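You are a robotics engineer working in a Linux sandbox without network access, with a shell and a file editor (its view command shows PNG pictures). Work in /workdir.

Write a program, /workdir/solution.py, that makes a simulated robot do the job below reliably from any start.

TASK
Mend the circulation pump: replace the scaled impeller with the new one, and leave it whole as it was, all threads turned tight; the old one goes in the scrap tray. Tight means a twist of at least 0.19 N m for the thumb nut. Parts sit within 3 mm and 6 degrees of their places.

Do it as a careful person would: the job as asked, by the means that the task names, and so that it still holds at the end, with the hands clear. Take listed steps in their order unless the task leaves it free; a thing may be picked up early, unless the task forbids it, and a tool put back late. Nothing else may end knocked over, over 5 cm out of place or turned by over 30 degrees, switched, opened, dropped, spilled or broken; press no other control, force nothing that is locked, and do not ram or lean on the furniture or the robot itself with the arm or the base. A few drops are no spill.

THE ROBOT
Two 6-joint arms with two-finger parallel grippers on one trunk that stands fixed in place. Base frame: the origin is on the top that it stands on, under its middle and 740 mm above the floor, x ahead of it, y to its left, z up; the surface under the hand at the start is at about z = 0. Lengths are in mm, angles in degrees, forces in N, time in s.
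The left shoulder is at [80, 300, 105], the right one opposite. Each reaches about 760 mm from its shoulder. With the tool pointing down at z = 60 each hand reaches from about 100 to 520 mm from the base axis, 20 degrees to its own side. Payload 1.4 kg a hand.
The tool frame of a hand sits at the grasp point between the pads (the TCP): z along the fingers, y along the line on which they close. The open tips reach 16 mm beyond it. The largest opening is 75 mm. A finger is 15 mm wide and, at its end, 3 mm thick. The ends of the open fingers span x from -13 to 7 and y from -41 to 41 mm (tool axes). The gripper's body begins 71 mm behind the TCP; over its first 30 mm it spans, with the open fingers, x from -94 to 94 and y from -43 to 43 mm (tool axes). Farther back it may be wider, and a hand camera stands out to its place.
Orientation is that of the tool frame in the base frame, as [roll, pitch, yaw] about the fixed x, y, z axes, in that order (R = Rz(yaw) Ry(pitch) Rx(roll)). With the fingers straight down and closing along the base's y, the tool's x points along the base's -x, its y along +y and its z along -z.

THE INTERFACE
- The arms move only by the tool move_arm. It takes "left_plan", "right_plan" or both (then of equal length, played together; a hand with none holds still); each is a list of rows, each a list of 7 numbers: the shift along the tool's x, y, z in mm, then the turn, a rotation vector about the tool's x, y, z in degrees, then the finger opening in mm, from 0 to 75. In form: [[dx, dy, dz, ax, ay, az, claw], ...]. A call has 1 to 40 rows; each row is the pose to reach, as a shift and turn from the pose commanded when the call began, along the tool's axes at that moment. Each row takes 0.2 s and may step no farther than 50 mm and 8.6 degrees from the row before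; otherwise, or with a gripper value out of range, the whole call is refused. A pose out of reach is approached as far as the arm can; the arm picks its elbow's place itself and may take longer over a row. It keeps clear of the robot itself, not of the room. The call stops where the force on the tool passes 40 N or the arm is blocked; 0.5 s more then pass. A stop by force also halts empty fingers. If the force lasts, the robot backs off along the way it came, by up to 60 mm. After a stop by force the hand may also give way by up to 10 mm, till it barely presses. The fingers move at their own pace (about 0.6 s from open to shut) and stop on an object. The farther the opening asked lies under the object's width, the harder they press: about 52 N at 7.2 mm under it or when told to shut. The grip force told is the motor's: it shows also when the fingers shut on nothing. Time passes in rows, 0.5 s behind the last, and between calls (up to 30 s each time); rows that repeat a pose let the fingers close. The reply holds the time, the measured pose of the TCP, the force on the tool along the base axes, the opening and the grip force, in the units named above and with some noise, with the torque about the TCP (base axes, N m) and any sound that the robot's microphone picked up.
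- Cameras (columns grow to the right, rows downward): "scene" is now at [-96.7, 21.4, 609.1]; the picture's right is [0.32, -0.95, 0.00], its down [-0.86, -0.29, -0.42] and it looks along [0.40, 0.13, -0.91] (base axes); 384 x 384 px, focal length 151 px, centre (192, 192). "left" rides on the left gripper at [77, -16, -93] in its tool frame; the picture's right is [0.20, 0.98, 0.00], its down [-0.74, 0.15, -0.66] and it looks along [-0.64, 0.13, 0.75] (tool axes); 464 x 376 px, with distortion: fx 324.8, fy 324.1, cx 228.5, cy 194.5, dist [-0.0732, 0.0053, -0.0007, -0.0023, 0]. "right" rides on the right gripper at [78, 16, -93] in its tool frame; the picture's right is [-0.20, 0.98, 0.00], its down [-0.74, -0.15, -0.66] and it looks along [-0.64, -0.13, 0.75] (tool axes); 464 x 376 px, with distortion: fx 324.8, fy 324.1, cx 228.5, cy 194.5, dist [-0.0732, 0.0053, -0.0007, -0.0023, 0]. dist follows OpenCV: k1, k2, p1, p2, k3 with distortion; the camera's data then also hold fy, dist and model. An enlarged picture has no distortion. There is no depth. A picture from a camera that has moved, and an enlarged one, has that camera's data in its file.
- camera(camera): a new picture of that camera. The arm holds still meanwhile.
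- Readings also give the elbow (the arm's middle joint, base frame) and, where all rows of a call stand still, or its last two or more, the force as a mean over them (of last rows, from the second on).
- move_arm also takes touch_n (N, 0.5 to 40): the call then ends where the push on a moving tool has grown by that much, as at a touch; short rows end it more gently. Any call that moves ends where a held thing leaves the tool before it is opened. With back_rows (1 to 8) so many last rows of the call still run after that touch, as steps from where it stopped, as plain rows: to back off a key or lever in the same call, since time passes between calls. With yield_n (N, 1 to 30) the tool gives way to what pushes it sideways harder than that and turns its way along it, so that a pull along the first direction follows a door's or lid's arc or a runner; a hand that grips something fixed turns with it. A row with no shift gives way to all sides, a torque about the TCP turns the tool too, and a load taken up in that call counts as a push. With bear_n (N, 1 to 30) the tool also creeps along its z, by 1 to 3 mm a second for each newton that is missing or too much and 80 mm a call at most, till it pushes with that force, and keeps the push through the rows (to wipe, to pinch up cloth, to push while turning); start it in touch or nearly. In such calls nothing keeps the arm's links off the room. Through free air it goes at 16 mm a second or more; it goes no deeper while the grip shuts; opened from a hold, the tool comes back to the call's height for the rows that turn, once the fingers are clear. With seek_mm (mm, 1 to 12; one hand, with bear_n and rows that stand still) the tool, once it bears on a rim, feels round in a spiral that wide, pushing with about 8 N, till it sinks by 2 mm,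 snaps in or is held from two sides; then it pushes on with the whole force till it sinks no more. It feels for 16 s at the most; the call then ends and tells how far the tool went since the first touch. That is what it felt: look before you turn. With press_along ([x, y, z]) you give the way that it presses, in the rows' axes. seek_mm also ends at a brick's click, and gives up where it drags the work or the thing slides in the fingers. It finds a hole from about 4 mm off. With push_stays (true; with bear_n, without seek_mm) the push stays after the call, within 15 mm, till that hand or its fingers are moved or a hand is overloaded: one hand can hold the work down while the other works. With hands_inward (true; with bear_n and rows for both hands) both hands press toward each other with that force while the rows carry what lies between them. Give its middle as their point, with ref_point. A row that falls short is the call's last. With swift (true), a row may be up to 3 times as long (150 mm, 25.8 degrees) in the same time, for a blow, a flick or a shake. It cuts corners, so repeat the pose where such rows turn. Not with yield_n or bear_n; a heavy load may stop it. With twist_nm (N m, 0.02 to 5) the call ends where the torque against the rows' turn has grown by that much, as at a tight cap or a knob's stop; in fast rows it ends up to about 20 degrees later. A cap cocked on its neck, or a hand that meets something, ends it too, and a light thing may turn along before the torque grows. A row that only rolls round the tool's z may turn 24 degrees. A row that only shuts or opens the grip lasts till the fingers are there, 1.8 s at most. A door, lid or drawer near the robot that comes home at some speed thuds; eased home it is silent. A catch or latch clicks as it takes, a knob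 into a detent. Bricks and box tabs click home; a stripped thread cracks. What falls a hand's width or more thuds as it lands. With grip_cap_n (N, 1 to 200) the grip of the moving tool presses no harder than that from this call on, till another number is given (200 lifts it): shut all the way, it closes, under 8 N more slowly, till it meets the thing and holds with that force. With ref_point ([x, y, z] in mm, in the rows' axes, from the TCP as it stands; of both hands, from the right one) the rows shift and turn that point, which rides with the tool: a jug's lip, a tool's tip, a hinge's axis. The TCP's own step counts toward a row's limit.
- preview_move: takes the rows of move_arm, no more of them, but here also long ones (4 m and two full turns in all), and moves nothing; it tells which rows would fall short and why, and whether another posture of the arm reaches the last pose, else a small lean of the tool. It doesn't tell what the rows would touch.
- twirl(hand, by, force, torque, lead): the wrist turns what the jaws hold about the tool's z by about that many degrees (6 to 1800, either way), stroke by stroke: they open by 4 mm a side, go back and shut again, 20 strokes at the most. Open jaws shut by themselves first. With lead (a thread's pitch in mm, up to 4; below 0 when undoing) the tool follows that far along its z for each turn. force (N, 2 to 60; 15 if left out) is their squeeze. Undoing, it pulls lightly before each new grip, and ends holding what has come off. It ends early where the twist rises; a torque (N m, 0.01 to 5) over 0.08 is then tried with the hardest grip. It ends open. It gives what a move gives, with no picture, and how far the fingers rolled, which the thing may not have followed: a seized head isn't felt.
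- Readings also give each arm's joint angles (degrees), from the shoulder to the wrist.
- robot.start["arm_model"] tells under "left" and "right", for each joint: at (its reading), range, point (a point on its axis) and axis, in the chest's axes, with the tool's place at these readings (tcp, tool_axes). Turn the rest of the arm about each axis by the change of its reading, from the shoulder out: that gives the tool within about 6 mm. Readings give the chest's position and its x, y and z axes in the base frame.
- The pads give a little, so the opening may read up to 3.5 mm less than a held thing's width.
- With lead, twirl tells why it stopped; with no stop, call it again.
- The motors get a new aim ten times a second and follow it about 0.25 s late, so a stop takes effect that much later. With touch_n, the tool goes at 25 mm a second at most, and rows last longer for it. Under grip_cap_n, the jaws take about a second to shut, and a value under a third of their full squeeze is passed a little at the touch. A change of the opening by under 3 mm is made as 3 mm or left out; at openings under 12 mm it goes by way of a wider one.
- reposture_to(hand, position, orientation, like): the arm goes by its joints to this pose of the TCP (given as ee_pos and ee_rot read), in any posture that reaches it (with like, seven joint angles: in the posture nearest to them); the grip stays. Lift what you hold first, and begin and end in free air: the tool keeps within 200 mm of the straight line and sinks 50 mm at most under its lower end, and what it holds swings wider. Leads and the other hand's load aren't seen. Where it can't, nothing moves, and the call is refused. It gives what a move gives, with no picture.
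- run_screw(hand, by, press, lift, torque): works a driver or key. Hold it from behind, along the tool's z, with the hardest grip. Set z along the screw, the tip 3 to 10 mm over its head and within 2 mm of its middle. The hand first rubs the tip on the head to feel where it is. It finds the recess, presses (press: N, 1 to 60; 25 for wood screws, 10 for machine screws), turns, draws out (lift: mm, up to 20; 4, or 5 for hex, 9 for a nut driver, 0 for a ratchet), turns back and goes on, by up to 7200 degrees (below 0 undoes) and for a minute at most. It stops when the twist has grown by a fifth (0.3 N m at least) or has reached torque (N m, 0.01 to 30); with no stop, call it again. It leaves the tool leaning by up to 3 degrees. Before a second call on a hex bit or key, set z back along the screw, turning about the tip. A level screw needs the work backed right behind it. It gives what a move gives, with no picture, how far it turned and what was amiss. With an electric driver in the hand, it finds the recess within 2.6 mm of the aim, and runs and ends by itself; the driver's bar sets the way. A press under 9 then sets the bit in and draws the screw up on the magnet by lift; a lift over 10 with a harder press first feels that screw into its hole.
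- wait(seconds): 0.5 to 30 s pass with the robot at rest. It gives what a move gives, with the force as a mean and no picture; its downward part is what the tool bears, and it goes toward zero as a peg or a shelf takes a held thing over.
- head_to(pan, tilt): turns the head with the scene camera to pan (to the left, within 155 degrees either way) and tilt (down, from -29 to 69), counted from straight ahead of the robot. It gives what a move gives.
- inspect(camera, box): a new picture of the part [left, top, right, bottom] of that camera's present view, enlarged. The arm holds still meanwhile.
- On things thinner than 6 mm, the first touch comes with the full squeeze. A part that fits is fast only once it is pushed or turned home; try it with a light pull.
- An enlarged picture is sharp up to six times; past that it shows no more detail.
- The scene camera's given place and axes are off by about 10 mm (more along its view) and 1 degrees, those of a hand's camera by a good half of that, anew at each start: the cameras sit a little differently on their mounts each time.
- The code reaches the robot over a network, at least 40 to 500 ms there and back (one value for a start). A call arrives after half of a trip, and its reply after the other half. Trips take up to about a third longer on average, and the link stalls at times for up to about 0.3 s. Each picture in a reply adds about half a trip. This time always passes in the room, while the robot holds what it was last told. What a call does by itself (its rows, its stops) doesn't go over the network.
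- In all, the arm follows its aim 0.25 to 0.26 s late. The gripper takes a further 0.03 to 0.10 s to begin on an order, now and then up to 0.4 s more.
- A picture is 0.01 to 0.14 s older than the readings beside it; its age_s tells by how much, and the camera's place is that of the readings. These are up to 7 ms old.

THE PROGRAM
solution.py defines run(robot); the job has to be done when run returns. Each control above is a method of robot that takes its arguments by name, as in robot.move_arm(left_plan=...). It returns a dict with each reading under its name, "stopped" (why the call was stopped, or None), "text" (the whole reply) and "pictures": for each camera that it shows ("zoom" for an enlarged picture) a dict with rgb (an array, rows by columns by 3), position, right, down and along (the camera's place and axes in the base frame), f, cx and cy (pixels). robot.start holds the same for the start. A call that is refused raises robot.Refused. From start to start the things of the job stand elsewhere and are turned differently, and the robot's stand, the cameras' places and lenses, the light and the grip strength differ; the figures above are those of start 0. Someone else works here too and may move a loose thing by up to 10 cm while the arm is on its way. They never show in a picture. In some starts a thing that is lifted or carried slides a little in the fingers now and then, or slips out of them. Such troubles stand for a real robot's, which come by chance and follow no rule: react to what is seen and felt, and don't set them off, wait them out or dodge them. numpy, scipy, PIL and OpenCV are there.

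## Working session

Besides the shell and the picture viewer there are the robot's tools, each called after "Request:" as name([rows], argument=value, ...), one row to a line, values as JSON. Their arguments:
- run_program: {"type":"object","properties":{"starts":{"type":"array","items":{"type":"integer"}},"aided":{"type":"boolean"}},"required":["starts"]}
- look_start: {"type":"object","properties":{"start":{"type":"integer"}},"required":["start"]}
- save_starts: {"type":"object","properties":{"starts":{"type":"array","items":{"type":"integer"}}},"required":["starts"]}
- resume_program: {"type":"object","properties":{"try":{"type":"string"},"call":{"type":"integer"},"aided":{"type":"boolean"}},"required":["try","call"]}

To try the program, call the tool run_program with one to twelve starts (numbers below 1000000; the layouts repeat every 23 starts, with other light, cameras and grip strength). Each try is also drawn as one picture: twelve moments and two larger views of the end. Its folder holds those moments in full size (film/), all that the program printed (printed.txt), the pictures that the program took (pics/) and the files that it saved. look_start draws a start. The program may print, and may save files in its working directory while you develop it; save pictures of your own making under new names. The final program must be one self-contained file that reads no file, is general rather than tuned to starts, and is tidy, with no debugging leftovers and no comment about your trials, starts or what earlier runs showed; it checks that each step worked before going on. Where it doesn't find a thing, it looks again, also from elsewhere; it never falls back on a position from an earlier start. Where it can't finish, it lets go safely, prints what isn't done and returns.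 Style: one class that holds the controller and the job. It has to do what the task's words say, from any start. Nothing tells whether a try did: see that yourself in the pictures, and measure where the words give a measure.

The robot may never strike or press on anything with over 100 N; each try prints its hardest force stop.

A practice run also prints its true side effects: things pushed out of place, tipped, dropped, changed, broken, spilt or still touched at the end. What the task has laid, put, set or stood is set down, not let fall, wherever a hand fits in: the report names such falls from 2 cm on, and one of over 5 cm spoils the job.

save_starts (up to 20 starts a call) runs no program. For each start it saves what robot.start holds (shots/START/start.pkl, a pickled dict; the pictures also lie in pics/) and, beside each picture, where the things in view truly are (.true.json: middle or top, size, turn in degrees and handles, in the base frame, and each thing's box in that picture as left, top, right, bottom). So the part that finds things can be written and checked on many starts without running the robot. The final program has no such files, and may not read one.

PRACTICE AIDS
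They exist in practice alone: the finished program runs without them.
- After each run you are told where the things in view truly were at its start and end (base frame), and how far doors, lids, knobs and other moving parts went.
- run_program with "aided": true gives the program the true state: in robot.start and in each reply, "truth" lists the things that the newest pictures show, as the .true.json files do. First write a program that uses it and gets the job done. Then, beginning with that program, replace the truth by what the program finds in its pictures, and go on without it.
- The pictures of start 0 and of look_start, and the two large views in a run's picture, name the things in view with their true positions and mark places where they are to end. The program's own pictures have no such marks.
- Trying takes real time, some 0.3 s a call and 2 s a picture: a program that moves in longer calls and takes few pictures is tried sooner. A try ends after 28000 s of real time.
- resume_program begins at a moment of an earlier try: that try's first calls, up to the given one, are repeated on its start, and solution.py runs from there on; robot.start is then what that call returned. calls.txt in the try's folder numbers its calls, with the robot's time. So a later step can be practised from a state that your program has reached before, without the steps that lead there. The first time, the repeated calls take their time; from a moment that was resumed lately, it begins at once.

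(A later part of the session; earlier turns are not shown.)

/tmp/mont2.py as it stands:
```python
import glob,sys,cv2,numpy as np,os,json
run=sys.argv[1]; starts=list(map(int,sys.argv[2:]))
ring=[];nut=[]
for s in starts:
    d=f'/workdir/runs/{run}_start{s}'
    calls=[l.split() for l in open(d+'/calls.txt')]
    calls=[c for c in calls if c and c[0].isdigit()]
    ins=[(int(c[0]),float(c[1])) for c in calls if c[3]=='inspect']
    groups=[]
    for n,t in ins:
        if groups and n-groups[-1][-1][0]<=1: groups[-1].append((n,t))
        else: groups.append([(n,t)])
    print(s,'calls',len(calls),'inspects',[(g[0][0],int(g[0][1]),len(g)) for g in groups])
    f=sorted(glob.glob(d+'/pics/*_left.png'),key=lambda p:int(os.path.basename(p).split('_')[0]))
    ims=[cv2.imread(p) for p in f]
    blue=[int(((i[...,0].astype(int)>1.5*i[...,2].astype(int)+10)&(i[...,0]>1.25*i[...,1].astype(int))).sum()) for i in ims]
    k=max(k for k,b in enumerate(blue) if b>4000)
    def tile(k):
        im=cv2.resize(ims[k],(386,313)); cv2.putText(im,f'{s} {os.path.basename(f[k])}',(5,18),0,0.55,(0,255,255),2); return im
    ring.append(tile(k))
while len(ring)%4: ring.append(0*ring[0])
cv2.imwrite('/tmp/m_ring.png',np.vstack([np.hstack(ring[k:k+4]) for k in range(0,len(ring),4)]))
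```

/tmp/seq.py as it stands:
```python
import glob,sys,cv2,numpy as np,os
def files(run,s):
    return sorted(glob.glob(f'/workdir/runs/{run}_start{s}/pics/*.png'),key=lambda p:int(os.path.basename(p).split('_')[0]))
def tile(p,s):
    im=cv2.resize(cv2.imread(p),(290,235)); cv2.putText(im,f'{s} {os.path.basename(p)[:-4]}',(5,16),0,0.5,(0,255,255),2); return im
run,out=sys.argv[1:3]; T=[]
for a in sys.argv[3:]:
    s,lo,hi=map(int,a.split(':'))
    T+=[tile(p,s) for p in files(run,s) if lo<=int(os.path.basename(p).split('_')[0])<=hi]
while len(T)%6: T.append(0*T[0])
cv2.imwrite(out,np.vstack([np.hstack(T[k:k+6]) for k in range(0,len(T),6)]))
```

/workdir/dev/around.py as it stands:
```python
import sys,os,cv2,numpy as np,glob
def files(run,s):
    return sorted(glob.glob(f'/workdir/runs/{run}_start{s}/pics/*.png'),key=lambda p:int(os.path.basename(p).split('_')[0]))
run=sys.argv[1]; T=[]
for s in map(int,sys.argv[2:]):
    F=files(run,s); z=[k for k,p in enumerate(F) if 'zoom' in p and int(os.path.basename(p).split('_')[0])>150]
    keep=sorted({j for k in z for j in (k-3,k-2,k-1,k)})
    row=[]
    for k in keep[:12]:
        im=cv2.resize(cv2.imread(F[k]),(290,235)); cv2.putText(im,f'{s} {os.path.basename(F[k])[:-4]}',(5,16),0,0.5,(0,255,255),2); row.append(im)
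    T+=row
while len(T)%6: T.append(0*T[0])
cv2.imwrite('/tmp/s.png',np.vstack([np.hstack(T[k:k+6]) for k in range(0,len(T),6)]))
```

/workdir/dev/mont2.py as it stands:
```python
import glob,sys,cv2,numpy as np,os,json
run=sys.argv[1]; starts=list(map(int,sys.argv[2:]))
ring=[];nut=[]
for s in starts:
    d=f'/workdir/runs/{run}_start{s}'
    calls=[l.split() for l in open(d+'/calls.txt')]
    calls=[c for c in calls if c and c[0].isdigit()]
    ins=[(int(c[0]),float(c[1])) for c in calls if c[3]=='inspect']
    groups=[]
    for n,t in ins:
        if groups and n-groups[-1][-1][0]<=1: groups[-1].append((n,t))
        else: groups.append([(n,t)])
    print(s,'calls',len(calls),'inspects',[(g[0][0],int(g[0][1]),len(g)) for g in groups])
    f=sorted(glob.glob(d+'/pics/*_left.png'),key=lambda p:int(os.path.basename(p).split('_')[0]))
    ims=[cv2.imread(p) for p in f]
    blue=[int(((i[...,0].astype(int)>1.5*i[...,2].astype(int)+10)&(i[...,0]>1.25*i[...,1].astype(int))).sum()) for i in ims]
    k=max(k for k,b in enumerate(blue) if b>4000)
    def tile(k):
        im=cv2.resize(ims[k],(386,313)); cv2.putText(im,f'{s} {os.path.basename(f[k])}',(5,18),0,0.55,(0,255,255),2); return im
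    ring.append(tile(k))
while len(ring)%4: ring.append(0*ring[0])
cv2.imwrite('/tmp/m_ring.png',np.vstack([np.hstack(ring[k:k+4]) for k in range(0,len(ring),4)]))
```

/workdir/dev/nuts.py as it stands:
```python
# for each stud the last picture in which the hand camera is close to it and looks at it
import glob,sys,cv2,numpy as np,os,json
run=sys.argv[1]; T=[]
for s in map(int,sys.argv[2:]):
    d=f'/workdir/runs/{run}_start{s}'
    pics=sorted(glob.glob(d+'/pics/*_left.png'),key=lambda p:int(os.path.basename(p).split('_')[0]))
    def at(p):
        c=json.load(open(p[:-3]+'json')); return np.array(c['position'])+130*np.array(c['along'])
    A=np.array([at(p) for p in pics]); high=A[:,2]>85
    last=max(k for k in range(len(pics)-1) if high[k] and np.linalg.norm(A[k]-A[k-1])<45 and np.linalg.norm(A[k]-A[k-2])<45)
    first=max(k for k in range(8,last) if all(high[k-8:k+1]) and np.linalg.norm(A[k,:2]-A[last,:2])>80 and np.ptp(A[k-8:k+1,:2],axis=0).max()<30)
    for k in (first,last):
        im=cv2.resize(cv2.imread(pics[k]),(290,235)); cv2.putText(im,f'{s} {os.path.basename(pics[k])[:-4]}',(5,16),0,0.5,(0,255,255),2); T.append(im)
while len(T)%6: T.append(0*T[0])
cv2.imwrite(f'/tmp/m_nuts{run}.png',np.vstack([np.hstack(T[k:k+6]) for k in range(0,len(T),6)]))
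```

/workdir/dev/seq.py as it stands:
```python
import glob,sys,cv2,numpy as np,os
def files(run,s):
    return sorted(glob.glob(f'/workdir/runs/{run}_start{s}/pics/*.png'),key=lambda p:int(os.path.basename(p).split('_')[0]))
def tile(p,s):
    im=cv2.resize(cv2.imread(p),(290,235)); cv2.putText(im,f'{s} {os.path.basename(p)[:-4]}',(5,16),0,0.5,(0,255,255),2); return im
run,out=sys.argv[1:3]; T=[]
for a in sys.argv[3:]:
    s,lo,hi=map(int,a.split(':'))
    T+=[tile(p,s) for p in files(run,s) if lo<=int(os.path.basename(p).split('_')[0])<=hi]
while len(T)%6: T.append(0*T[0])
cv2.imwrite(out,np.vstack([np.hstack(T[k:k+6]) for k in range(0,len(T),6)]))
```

Request:
run_program(starts=[171,172,173,174,175,176,177,178,179,180,181,182], aided=false)

```text
start 171: the program ran to its end; ended at 1142 s after 751 calls; force stops 0; side effects: none; picture: runs/035_start171/film.png
truly, at the start (base frame, mm): pump motor middle [347.0, 271.0, 57.0], turned -144.0 degrees; new impeller middle [477.0, 453.0, 18.0], turned -125.0 degrees; guide ring middle [344.0, 275.0, 88.0], turned -144.0 degrees; pump cover middle [344.0, 275.0, 105.0], turned -144.0 degrees; thumb nut middle [399.0, 315.0, 109.0], turned -144.0 degrees; thumb nut middle [289.0, 235.0, 109.0], turned -144.0 degrees; scaled impeller middle [344.0, 275.0, 82.0], turned -144.0 degrees; scrap top [222.0, 39.0, 4.0], turned -132.0 degrees; parts tray middle [585.0, 451.0, 6.0], turned -125.0 degrees; leaflet middle [555.0, 11.0, 133.0], turned -135.0 degrees; scrap tray middle [222.0, 39.0, 13.0], turned -132.0 degrees
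truly, at the end (base frame, mm): pump motor middle [347.0, 271.0, 57.0], turned -144.0 degrees; new impeller middle [344.0, 275.0, 82.0], turned -149.0 degrees; pump cover middle [344.0, 275.0, 105.0], turned -144.0 degrees; thumb nut middle [398.0, 315.0, 109.0], turned 53.0 degrees; thumb nut middle [289.0, 235.0, 109.0], turned 95.0 degrees; scaled impeller middle [226.0, 37.0, 18.0], turned 162.0 degrees; scrap top [222.0, 39.0, 4.0], turned -132.0 degrees; scrap tray middle [222.0, 39.0, 13.0], turned -132.0 degrees; leaflet middle [555.0, 11.0, 133.0], turned -135.0 degrees; parts tray middle [585.0, 451.0, 6.0], turned -125.0 degrees

start 172: the program ran to its end; ended at 1198 s after 755 calls; force stops 0; side effects: none; picture: runs/035_start172/film.png
truly, at the start (base frame, mm): pump motor middle [413.0, 129.0, 57.0], turned -95.0 degrees; new impeller middle [489.0, 400.0, 18.0], turned -133.0 degrees; pump cover middle [408.0, 129.0, 105.0], turned -95.0 degrees; thumb nut middle [415.0, 197.0, 109.0], turned -95.0 degrees; thumb nut middle [402.0, 61.0, 109.0], turned -95.0 degrees; scrap top [208.0, -37.0, 4.0], turned -155.0 degrees; parts tray middle [595.0, 383.0, 6.0], turned -133.0 degrees; scrap tray middle [208.0, -37.0, 13.0], turned -155.0 degrees; leaflet middle [555.0, -60.0, 133.0], turned -135.0 degrees
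truly, at the end (base frame, mm): pump motor middle [414.0, 129.0, 57.0], turned -97.0 degrees; new impeller middle [409.0, 129.0, 82.0], turned -171.0 degrees; pump cover middle [409.0, 129.0, 105.0], turned -97.0 degrees; thumb nut middle [416.0, 197.0, 109.0], turned -176.0 degrees; thumb nut middle [401.0, 62.0, 109.0], turned 157.0 degrees; scaled impeller middle [209.0, -35.0, 18.0], turned -137.0 degrees; scrap top [208.0, -37.0, 4.0], turned -155.0 degrees; scrap tray middle [208.0, -37.0, 13.0], turned -155.0 degrees; leaflet middle [555.0, -60.0, 133.0], turned -135.0 degrees

start 173: the program ran to its end; ended at 1237 s after 716 calls; force stops 0; side effects: none; picture: runs/035_start173/film.png
truly, at the start (base frame, mm): pump motor middle [339.0, 166.0, 57.0], turned -92.0 degrees; new impeller middle [529.0, 403.0, 18.0], turned -156.0 degrees; pump cover middle [334.0, 166.0, 105.0], turned -92.0 degrees; thumb nut middle [336.0, 234.0, 109.0], turned -92.0 degrees; thumb nut middle [332.0, 98.0, 109.0], turned -92.0 degrees; scrap top [209.0, -49.0, 4.0], turned -131.0 degrees; parts tray middle [621.0, 345.0, 6.0], turned -156.0 degrees; leaflet middle [501.0, -110.0, 133.0], turned -134.0 degrees; scrap tray middle [209.0, -49.0, 13.0], turned -131.0 degrees
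truly, at the end (base frame, mm): pump motor middle [338.0, 166.0, 57.0], turned -92.0 degrees; pump cover middle [332.0, 166.0, 105.0], turned -92.0 degrees; thumb nut middle [335.0, 234.0, 109.0], turned 167.0 degrees; thumb nut middle [331.0, 98.0, 109.0], turned -123.0 degrees; scaled impeller middle [208.0, -49.0, 18.0], turned -132.0 degrees; scrap top [209.0, -49.0, 4.0], turned -131.0 degrees; leaflet middle [501.0, -110.0, 133.0], turned -134.0 degrees; scrap tray middle [209.0, -49.0, 13.0], turned -131.0 degrees

start 174: the program ran to its end; ended at 1012 s after 760 calls; force stops 0; side effects: none; picture: runs/035_start174/film.png
truly, at the start (base frame, mm): pump motor middle [410.0, 163.0, 57.0], turned -120.0 degrees; new impeller middle [477.0, 357.0, 18.0], turned -135.0 degrees; pump cover middle [405.0, 165.0, 105.0], turned -120.0 degrees; thumb nut middle [439.0, 224.0, 109.0], turned -120.0 degrees; scrap top [197.0, -42.0, 4.0], turned -140.0 degrees; parts tray middle [583.0, 336.0, 6.0], turned -135.0 degrees; scrap tray middle [197.0, -42.0, 13.0], turned -140.0 degrees; leaflet middle [555.0, -60.0, 133.0], turned -135.0 degrees
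truly, at the end (base frame, mm): pump motor middle [407.0, 163.0, 57.0], turned -121.0 degrees; new impeller middle [403.0, 166.0, 82.0], turned -164.0 degrees; pump cover middle [404.0, 166.0, 105.0], turned -121.0 degrees; thumb nut middle [368.0, 107.0, 109.0], turned 130.0 degrees; scaled impeller middle [204.0, -44.0, 18.0], turned -167.0 degrees; scrap top [197.0, -42.0, 4.0], turned -140.0 degrees; scrap tray middle [197.0, -42.0, 13.0], turned -140.0 degrees; leaflet middle [555.0, -60.0, 133.0], turned -135.0 degrees

start 175: the program ran to its end; ended at 1001 s after 747 calls; force stops 0; side effects: none; picture: runs/035_start175/film.png
truly, at the start (base frame, mm): pump motor middle [370.0, 331.0, 57.0], turned -177.0 degrees; guide ring middle [370.0, 336.0, 88.0], turned -177.0 degrees; pump cover middle [370.0, 336.0, 105.0], turned -177.0 degrees; thumb nut middle [438.0, 339.0, 109.0], turned -177.0 degrees; thumb nut middle [302.0, 332.0, 109.0], turned -177.0 degrees; scrap top [316.0, 38.0, 4.0], turned -132.0 degrees; scrap tray middle [316.0, 38.0, 13.0], turned -132.0 degrees; parts tray middle [709.0, 417.0, 6.0], turned -144.0 degrees; leaflet middle [575.0, -21.0, 133.0], turned -139.0 degrees
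truly, at the end (base frame, mm): pump motor middle [370.0, 331.0, 57.0], turned -177.0 degrees; new impeller middle [370.0, 336.0, 82.0], turned -157.0 degrees; pump cover middle [370.0, 335.0, 105.0], turned -177.0 degrees; scaled impeller middle [316.0, 40.0, 18.0], turned 130.0 degrees; scrap top [316.0, 38.0, 4.0], turned -132.0 degrees; scrap tray middle [316.0, 38.0, 13.0], turned -132.0 degrees; leaflet middle [575.0, -21.0, 133.0], turned -139.0 degrees

start 176: the program ran to its end; ended at 1007 s after 724 calls; force stops 0; side effects: none; picture: runs/035_start176/film.png
truly, at the start (base frame, mm): pump motor middle [332.0, 82.0, 57.0], turned -121.0 degrees; new impeller middle [273.0, 318.0, 18.0], turned -87.0 degrees; pump cover middle [328.0, 84.0, 105.0], turned -121.0 degrees; thumb nut middle [363.0, 142.0, 109.0], turned -121.0 degrees; thumb nut middle [293.0, 26.0, 109.0], turned -121.0 degrees; scrap top [370.0, -191.0, 4.0], turned -86.0 degrees; parts tray middle [360.0, 382.0, 6.0], turned -87.0 degrees; scrap tray middle [370.0, -191.0, 13.0], turned -86.0 degrees; leaflet middle [635.0, 50.0, 133.0], turned -90.0 degrees
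truly, at the end (base frame, mm): pump motor middle [332.0, 83.0, 57.0], turned -121.0 degrees; new impeller middle [328.0, 85.0, 82.0], turned -130.0 degrees; pump cover middle [328.0, 85.0, 105.0], turned -121.0 degrees; thumb nut middle [362.0, 144.0, 109.0], turned 137.0 degrees; thumb nut middle [293.0, 27.0, 109.0], turned 163.0 degrees; scaled impeller middle [347.0, -169.0, 18.0], turned -141.0 degrees; scrap top [370.0, -191.0, 4.0], turned -86.0 degrees; scrap tray middle [370.0, -191.0, 13.0], turned -86.0 degrees; parts tray middle [360.0, 382.0, 6.0], turned -87.0 degrees; leaflet middle [635.0, 50.0, 133.0], turned -90.0 degrees

start 177: the program ran to its end; ended at 1245 s after 720 calls; force stops 0; side effects: none; picture: runs/035_start177/film.png
truly, at the start (base frame, mm): pump motor middle [220.0, 407.0, 57.0], turned -79.0 degrees; new impeller middle [113.0, 622.0, 18.0], turned -89.0 degrees; pump cover middle [216.0, 406.0, 105.0], turned -79.0 degrees; scrap top [218.0, 144.0, 4.0], turned -101.0 degrees; parts tray middle [201.0, 684.0, 6.0], turned -89.0 degrees; leaflet middle [485.0, 350.0, 133.0], turned -90.0 degrees
truly, at the end (base frame, mm): pump motor middle [220.0, 407.0, 57.0], turned -79.0 degrees; new impeller middle [215.0, 406.0, 82.0], turned -132.0 degrees; pump cover middle [215.0, 406.0, 105.0], turned -78.0 degrees; scaled impeller middle [212.0, 145.0, 18.0], turned -159.0 degrees; scrap top [218.0, 144.0, 4.0], turned -101.0 degrees; parts tray middle [201.0, 684.0, 6.0], turned -89.0 degrees; leaflet middle [485.0, 350.0, 133.0], turned -90.0 degrees; scrap tray middle [218.0, 144.0, 13.0], turned -101.0 degrees

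start 178: the program ran to its end; ended at 955 s after 702 calls; force stops 0; side effects: none; picture: runs/035_start178/film.png
truly, at the start (base frame, mm): pump motor middle [263.0, 301.0, 57.0], turned -113.0 degrees; new impeller middle [438.0, 392.0, 18.0], turned -133.0 degrees; pump cover middle [258.0, 303.0, 105.0], turned -113.0 degrees; scrap top [187.0, -12.0, 4.0], turned -143.0 degrees; parts tray middle [545.0, 373.0, 6.0], turned -133.0 degrees; leaflet middle [520.0, -25.0, 133.0], turned -135.0 degrees; scrap tray middle [187.0, -12.0, 13.0], turned -143.0 degrees
truly, at the end (base frame, mm): pump motor middle [262.0, 301.0, 57.0], turned -113.0 degrees; new impeller middle [257.0, 303.0, 82.0], turned -145.0 degrees; pump cover middle [258.0, 303.0, 105.0], turned -113.0 degrees; thumb nut middle [231.0, 240.0, 109.0], turned 137.0 degrees; scaled impeller middle [185.0, -13.0, 18.0], turned 178.0 degrees; scrap top [187.0, -12.0, 4.0], turned -143.0 degrees; leaflet middle [520.0, -25.0, 133.0], turned -135.0 degrees; scrap tray middle [187.0, -12.0, 13.0], turned -143.0 degrees; parts tray middle [545.0, 373.0, 6.0], turned -133.0 degrees

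start 179: the program ran to its end; ended at 1091 s after 753 calls; force stops 0; side effects: none; picture: runs/035_start179/film.png
truly, at the start (base frame, mm): pump motor middle [348.0, 151.0, 57.0], turned -170.0 degrees; new impeller middle [449.0, 350.0, 18.0], turned -136.0 degrees; pump cover middle [347.0, 155.0, 105.0], turned -170.0 degrees; thumb nut middle [414.0, 168.0, 109.0], turned -170.0 degrees; thumb nut middle [280.0, 143.0, 109.0], turned -170.0 degrees; scrap top [216.0, -24.0, 4.0], turned -121.0 degrees; parts tray middle [555.0, 326.0, 6.0], turned -136.0 degrees; scrap tray middle [216.0, -24.0, 13.0], turned -121.0 degrees; leaflet middle [555.0, -60.0, 133.0], turned -135.0 degrees
truly, at the end (base frame, mm): pump motor middle [347.0, 150.0, 57.0], turned -169.0 degrees; new impeller middle [347.0, 156.0, 82.0], turned -170.0 degrees; pump cover middle [346.0, 155.0, 105.0], turned -170.0 degrees; thumb nut middle [413.0, 168.0, 109.0], turned 39.0 degrees; thumb nut middle [279.0, 143.0, 109.0], turned -147.0 degrees; scaled impeller middle [217.0, -27.0, 18.0], turned 154.0 degrees; scrap top [216.0, -24.0, 4.0], turned -121.0 degrees; scrap tray middle [216.0, -24.0, 13.0], turned -121.0 degrees; leaflet middle [555.0, -60.0, 133.0], turned -135.0 degrees

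start 180: the program ran to its end; ended at 1233 s after 744 calls; force stops 0; side effects: none; picture: runs/035_start180/film.png
truly, at the start (base frame, mm): pump motor middle [349.0, 249.0, 57.0], turned -136.0 degrees; new impeller middle [479.0, 458.0, 18.0], turned -136.0 degrees; guide ring middle [345.0, 253.0, 88.0], turned -136.0 degrees; pump cover middle [345.0, 253.0, 105.0], turned -136.0 degrees; thumb nut middle [394.0, 300.0, 109.0], turned -136.0 degrees; thumb nut middle [297.0, 205.0, 109.0], turned -136.0 degrees; scaled impeller middle [345.0, 253.0, 82.0], turned -136.0 degrees; scrap top [202.0, 36.0, 4.0], turned -142.0 degrees; parts tray middle [584.0, 435.0, 6.0], turned -136.0 degrees; leaflet middle [555.0, 11.0, 133.0], turned -135.0 degrees; scrap tray middle [202.0, 36.0, 13.0], turned -142.0 degrees
truly, at the end (base frame, mm): pump motor middle [348.0, 249.0, 57.0], turned -136.0 degrees; new impeller middle [345.0, 252.0, 82.0], turned -164.0 degrees; pump cover middle [345.0, 253.0, 105.0], turned -136.0 degrees; thumb nut middle [394.0, 300.0, 109.0], turned 94.0 degrees; thumb nut middle [296.0, 205.0, 109.0], turned -129.0 degrees; scaled impeller middle [199.0, 40.0, 18.0], turned 172.0 degrees; scrap top [202.0, 36.0, 4.0], turned -142.0 degrees; scrap tray middle [202.0, 36.0, 13.0], turned -142.0 degrees; leaflet middle [555.0, 11.0, 133.0], turned -135.0 degrees; parts tray middle [584.0, 435.0, 6.0], turned -136.0 degrees

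start 181: the program ran to its end; ended at 1244 s after 826 calls; force stops 0; side effects: none; picture: runs/035_start181/film.png
truly, at the start (base frame, mm): pump motor middle [411.0, 114.0, 57.0], turned -179.0 degrees; new impeller middle [456.0, 347.0, 18.0], turned -137.0 degrees; pump cover middle [410.0, 119.0, 105.0], turned -179.0 degrees; thumb nut middle [478.0, 120.0, 109.0], turned -179.0 degrees; thumb nut middle [342.0, 118.0, 109.0], turned -179.0 degrees; scrap top [232.0, -25.0, 4.0], turned -126.0 degrees; parts tray middle [561.0, 322.0, 6.0], turned -137.0 degrees; scrap tray middle [232.0, -25.0, 13.0], turned -126.0 degrees; leaflet middle [560.0, -59.0, 133.0], turned -134.0 degrees
truly, at the end (base frame, mm): pump motor middle [411.0, 114.0, 57.0], turned -177.0 degrees; guide ring middle [411.0, 119.0, 88.0], turned 169.0 degrees; pump cover middle [411.0, 119.0, 105.0], turned -178.0 degrees; thumb nut middle [479.0, 122.0, 109.0], turned -14.0 degrees; thumb nut middle [343.0, 116.0, 109.0], turned 89.0 degrees; scaled impeller middle [235.0, -24.0, 18.0], turned 145.0 degrees; scrap top [232.0, -25.0, 4.0], turned -126.0 degrees; scrap tray middle [232.0, -25.0, 13.0], turned -126.0 degrees; leaflet middle [560.0, -59.0, 133.0], turned -134.0 degrees

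start 182: the program ran to its end; ended at 1057 s after 775 calls; force stops 0; side effects: none; picture: runs/035_start182/film.png
truly, at the start (base frame, mm): pump motor middle [390.0, 160.0, 57.0], turned -126.0 degrees; new impeller middle [476.0, 376.0, 18.0], turned -116.0 degrees; pump cover middle [386.0, 163.0, 105.0], turned -126.0 degrees; thumb nut middle [427.0, 218.0, 109.0], turned -126.0 degrees; thumb nut middle [346.0, 109.0, 109.0], turned -126.0 degrees; scrap top [244.0, -18.0, 4.0], turned -165.0 degrees; parts tray middle [583.0, 390.0, 6.0], turned -116.0 degrees; scrap tray middle [244.0, -18.0, 13.0], turned -165.0 degrees; leaflet middle [590.0, -25.0, 133.0], turned -135.0 degrees
truly, at the end (base frame, mm): pump motor middle [389.0, 161.0, 57.0], turned -127.0 degrees; pump cover middle [385.0, 164.0, 105.0], turned -126.0 degrees; thumb nut middle [426.0, 218.0, 109.0], turned 59.0 degrees; thumb nut middle [345.0, 109.0, 109.0], turned 141.0 degrees; scaled impeller middle [246.0, -16.0, 18.0], turned -163.0 degrees; scrap top [244.0, -18.0, 4.0], turned -165.0 degrees; scrap tray middle [244.0, -18.0, 13.0], turned -165.0 degrees; leaflet middle [590.0, -25.0, 133.0], turned -135.0 degrees
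```

```bash
cd /workdir; export OMP_NUM_THREADS=1; cmp solution.py runs/035_start171/solution.py && echo same; S="171 172 173 174 175 176 177 178 179 180 181 182"; python dev/mont2.py 035 $S; python dev/nuts.py 035 $S; wc -c runs/035_start*/printed.txt | tail -1
```

```text
same
171 calls 751 inspects [(3, 5, 6), (28, 95, 1)]
172 calls 755 inspects [(3, 5, 6), (28, 97, 1)]
173 calls 716 inspects [(3, 5, 6), (28, 101, 1), (476, 809, 1)]
174 calls 760 inspects [(4, 5, 6), (30, 92, 1)]
175 calls 747 inspects [(3, 4, 6), (28, 89, 1)]
176 calls 724 inspects [(3, 4, 6), (28, 92, 1)]
177 calls 720 inspects [(3, 5, 9), (15, 23, 9), (46, 161, 1)]
178 calls 702 inspects [(3, 4, 6), (28, 92, 1)]
179 calls 753 inspects [(3, 5, 8), (14, 18, 8), (42, 106, 1)]
180 calls 744 inspects [(3, 5, 8), (30, 101, 1)]
181 calls 826 inspects [(3, 5, 6), (12, 19, 6), (36, 108, 1), (454, 702, 1)]
182 calls 775 inspects [(3, 4, 6), (12, 17, 6), (21, 31, 9), (48, 117, 1), (643, 868, 1)]
0 total
```

View /tmp/m_ring.png

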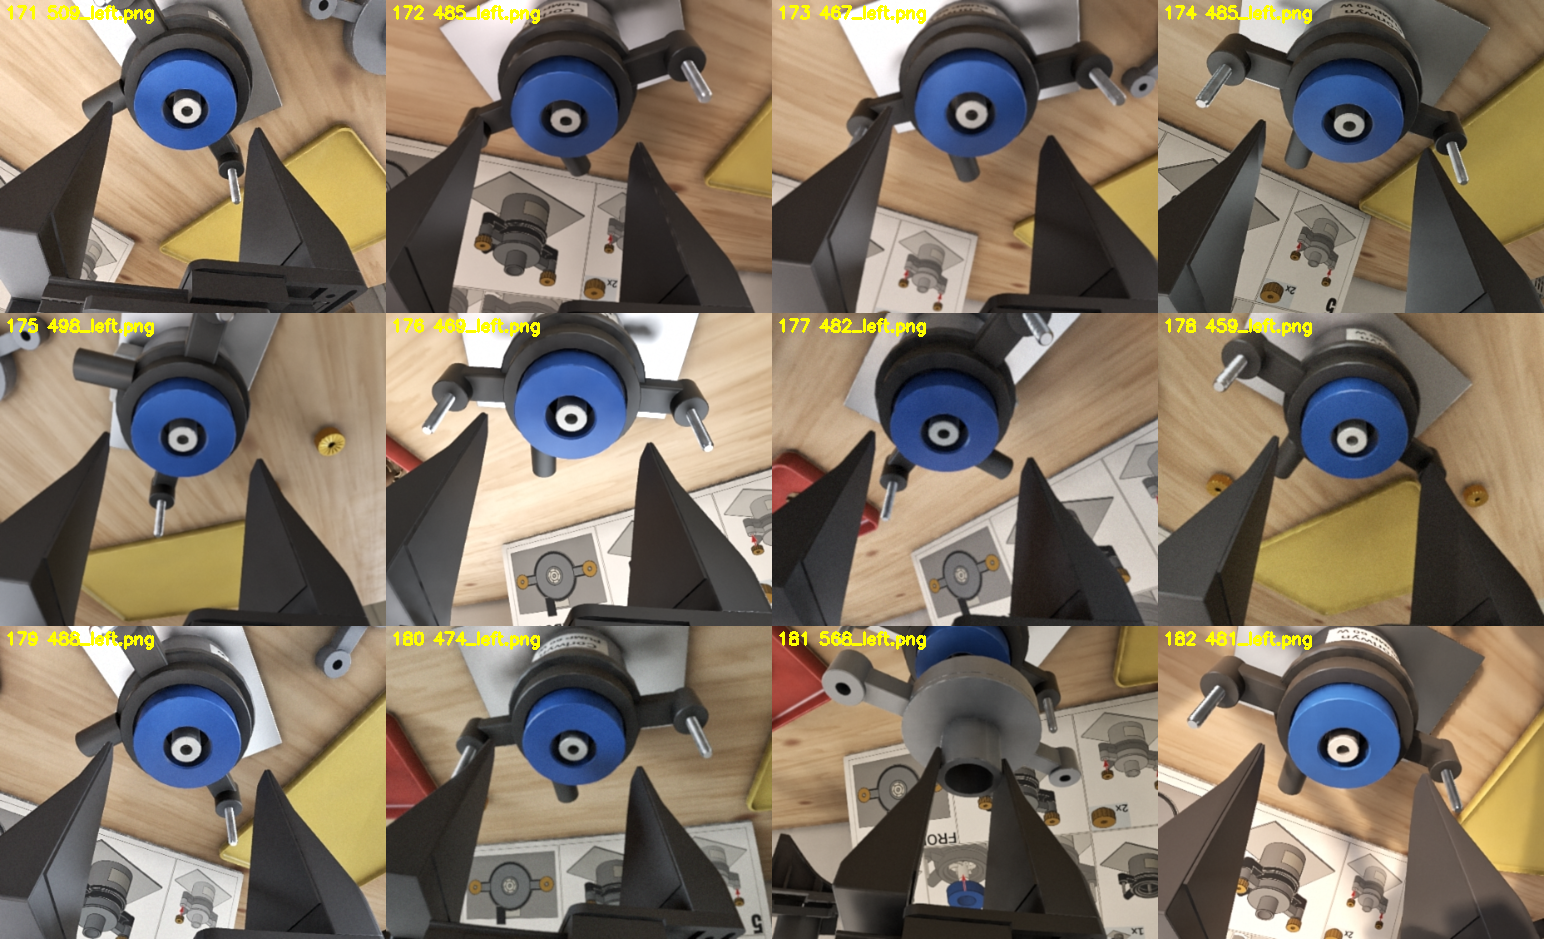

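View /tmp/m_nuts035.png

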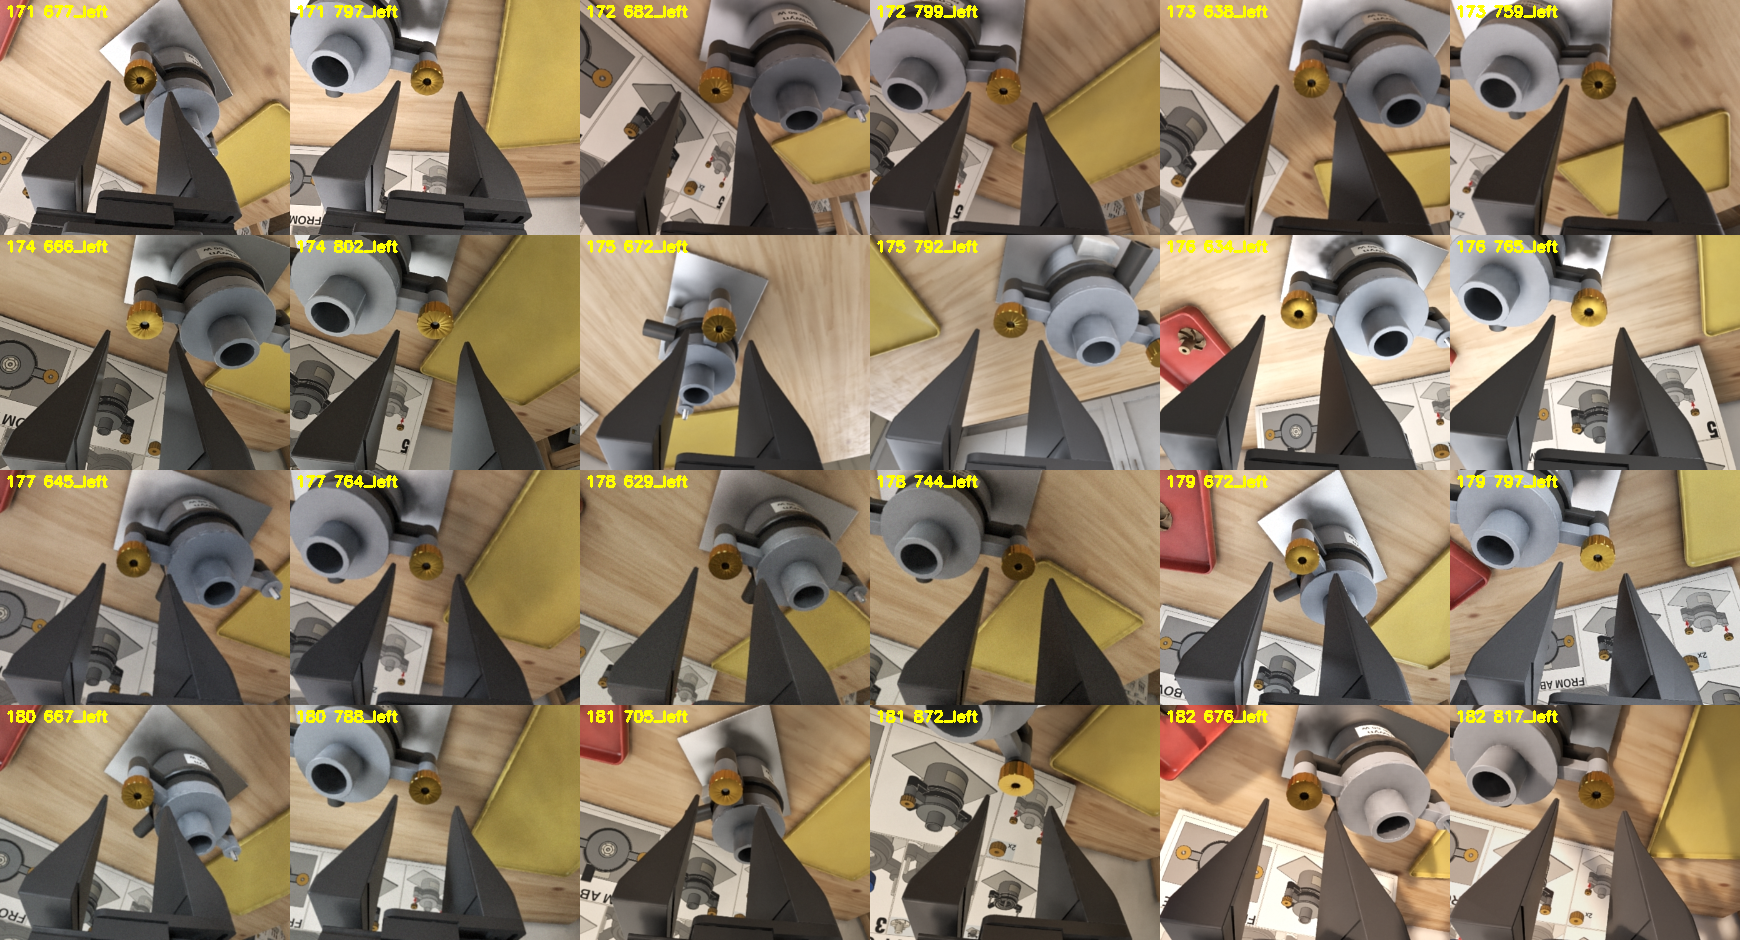

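```bash
cd /workdir && cmp solution.py dev/solution_run034.py && echo same && python dev/around.py 035 173 181 182; ls -la /tmp/s.png; python dev/seq.py 035 /tmp/s2.png 181:440:560; ls -la /tmp/s2.png
```

```text
same
-rw-r--r-- 1 agent agent 1184688 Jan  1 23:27 /tmp/s.png
-rw-r--r-- 1 agent agent 1978879 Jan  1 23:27 /tmp/s2.png
```

```bash
cd /workdir && cat dev/around.py; echo ------; cat dev/seq.py; echo -----; ls; ls dev | head -100
```

```text
import sys,os,cv2,numpy as np,glob
def files(run,s):
    return sorted(glob.glob(f'/workdir/runs/{run}_start{s}/pics/*.png'),key=lambda p:int(os.path.basename(p).split('_')[0]))
run=sys.argv[1]; T=[]
for s in map(int,sys.argv[2:]):
    F=files(run,s); z=[k for k,p in enumerate(F) if 'zoom' in p and int(os.path.basename(p).split('_')[0])>150]
    keep=sorted({j for k in z for j in (k-3,k-2,k-1,k)})
    row=[]
    for k in keep[:12]:
        im=cv2.resize(cv2.imread(F[k]),(290,235)); cv2.putText(im,f'{s} {os.path.basename(F[k])[:-4]}',(5,16),0,0.5,(0,255,255),2); row.append(im)
    T+=row
while len(T)%6: T.append(0*T[0])
cv2.imwrite('/tmp/s.png',np.vstack([np.hstack(T[k:k+6]) for k in range(0,len(T),6)]))
------
import glob,sys,cv2,numpy as np,os
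def files(run,s):
    return sorted(glob.glob(f'/workdir/runs/{run}_start{s}/pics/*.png'),key=lambda p:int(os.path.basename(p).split('_')[0]))
def tile(p,s):
    im=cv2.resize(cv2.imread(p),(290,235)); cv2.putText(im,f'{s} {os.path.basename(p)[:-4]}',(5,16),0,0.5,(0,255,255),2); return im
run,out=sys.argv[1:3]; T=[]
for a in sys.argv[3:]:
    s,lo,hi=map(int,a.split(':'))
    T+=[tile(p,s) for p in files(run,s) if lo<=int(os.path.basename(p).split('_')[0])<=hi]
while len(T)%6: T.append(0*T[0])
cv2.imwrite(out,np.vstack([np.hstack(T[k:k+6]) for k in range(0,len(T),6)]))
-----
__pycache__
dev
pics
runs
shots
solution.py
start0
CT9.npy
V.npy
a.txt
all.py
an.py
around.py
au1.py
au2.py
au3.py
b.txt
ba1.py
ba2.py
base0.py
build.py
ck.py
col.pkl
core.py
dbg.py
e1.py
e10.py
e11.py
e12.py
e13.py
e14.py
e15.py
e16.py
e17.py
e18.py
e2.py
e3.py
e4.py
e5.py
e6.py
e7.py
e8.py
e9.py
ed.py
err1.py
ev.py
f.sh
final.py
fing.py
fz.py
hs.py
id_a.pkl
id_b.pkl
ins.py
kfit.py
kin.py
lay.py
lay2.py
lg.py
m.png
m2.png
mont.py
mont2.py
mv.py
nuts.py
ov.py
p1.py
p2.py
p3.py
p4.py
p5.py
p6.py
p7.py
pics.py
seq.py
show.sh
solution_run025.py
solution_run027.py
solution_run031.py
solution_run034.py
sr.sh
sv.py
t1.py
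t10.py
t11.py
t12.py
t13.py
t14.py
t15.py
t16.py
t17.py
t18.py
t19.py
t2.py
t20.py
t21.py
t22.py
t23.py
t24.py
t25.py
t26.py
t27.py
t28.py
t29.py
t3.py
t30.py
t31.py
```

View /tmp/s.png

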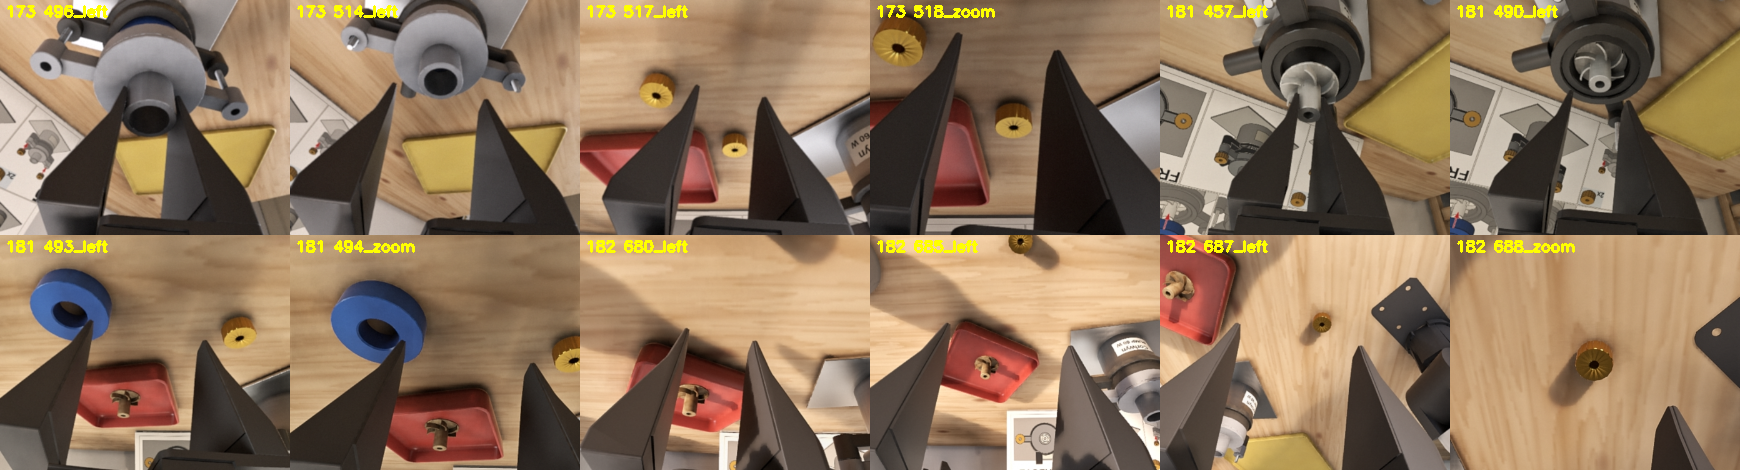

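View /tmp/s2.png

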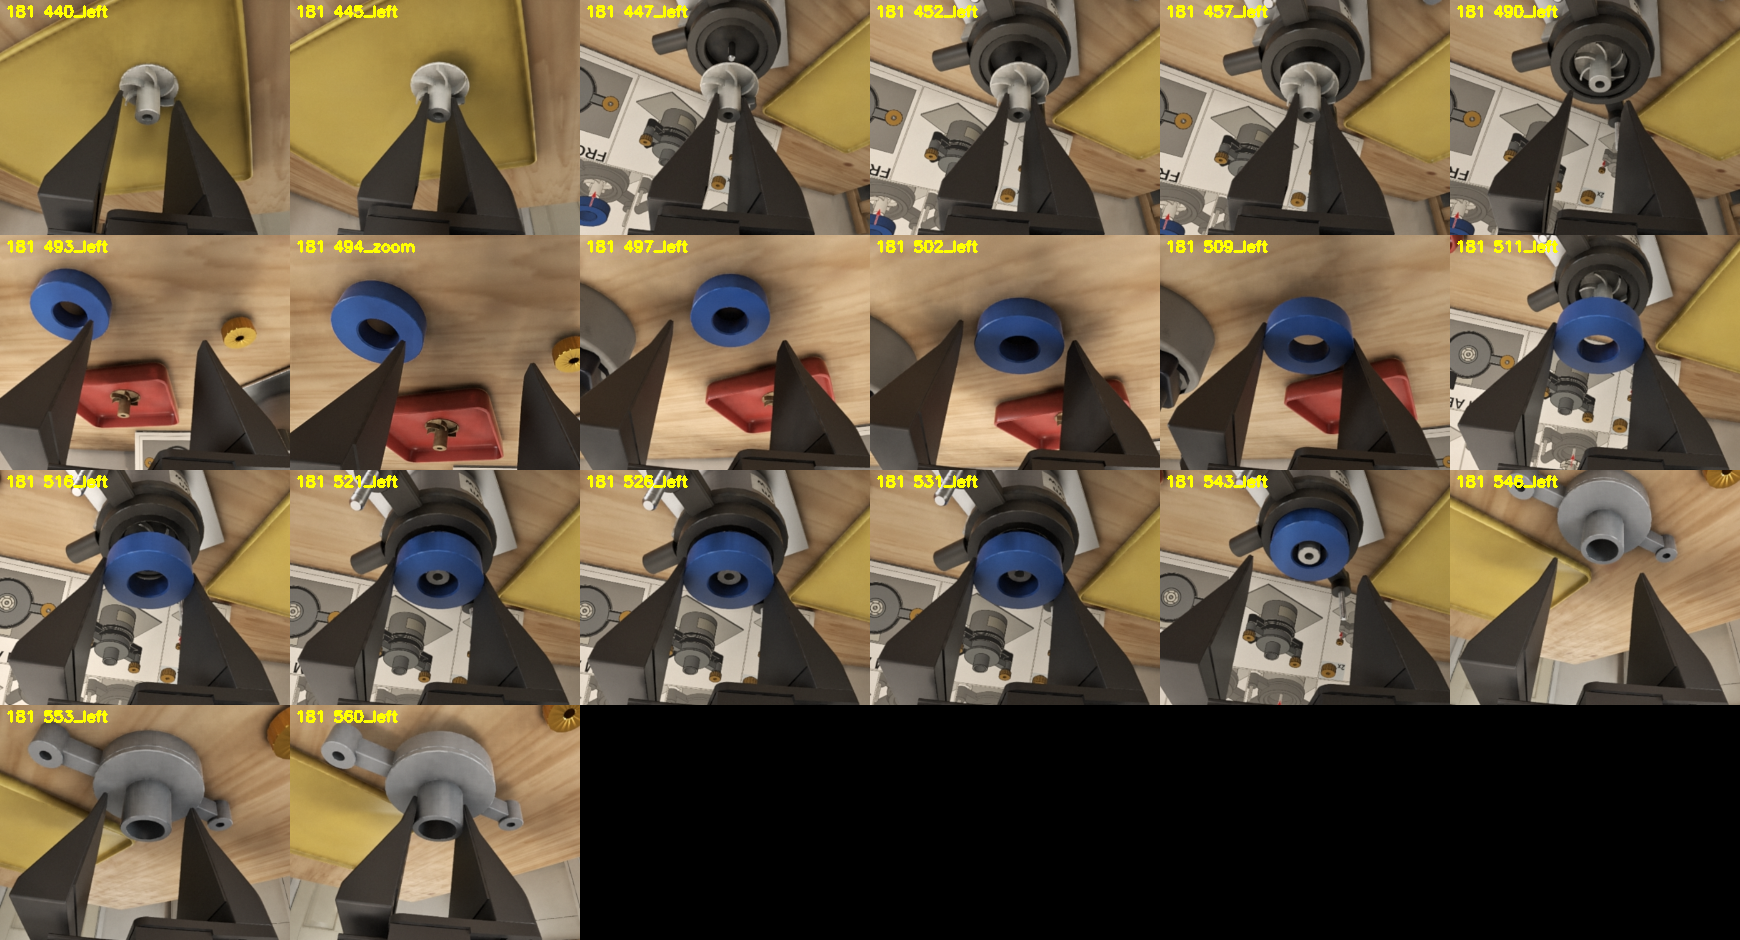

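```bash
cd /workdir && cmp solution.py dev/solution_run034.py && echo same; python dev/seq.py 035 /tmp/s3.png 182:655:705 173:510:535; for s in 173 181 182; do echo "== $s"; wc -c runs/035_start$s/printed.txt; done; sed -n 630,648p runs/035_start182/calls.txt | cut -c1-200
```

```text
same
== 173
0 runs/035_start173/printed.txt
== 181
0 runs/035_start181/printed.txt
== 182
0 runs/035_start182/printed.txt
630 853.6 s move_arm
631 854.6 s move_arm
632 854.8 s camera
633 856.0 s preview_move
634 859.0 s move_arm
635 860.1 s move_arm
636 860.1 s camera
637 861.8 s move_arm
638 862.8 s move_arm
639 864.7 s move_arm
640 864.8 s camera
641 868.2 s move_arm
642 868.3 s camera
643 868.7 s inspect
644 876.5 s preview_move
645 876.8 s preview_move
646 877.0 s preview_move
647 877.2 s preview_move
648 877.5 s preview_move
```

View /tmp/s3.png

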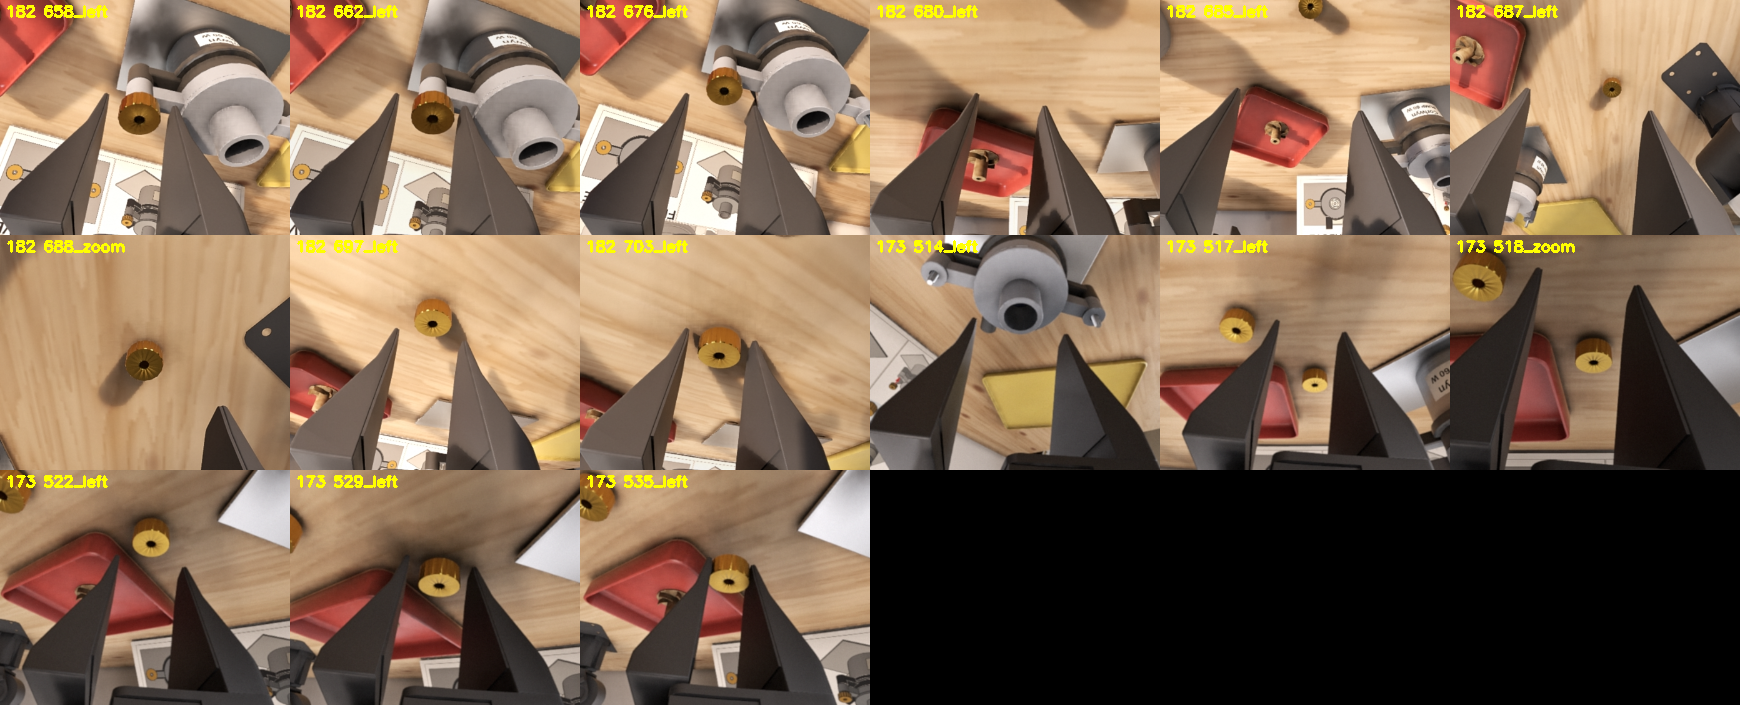

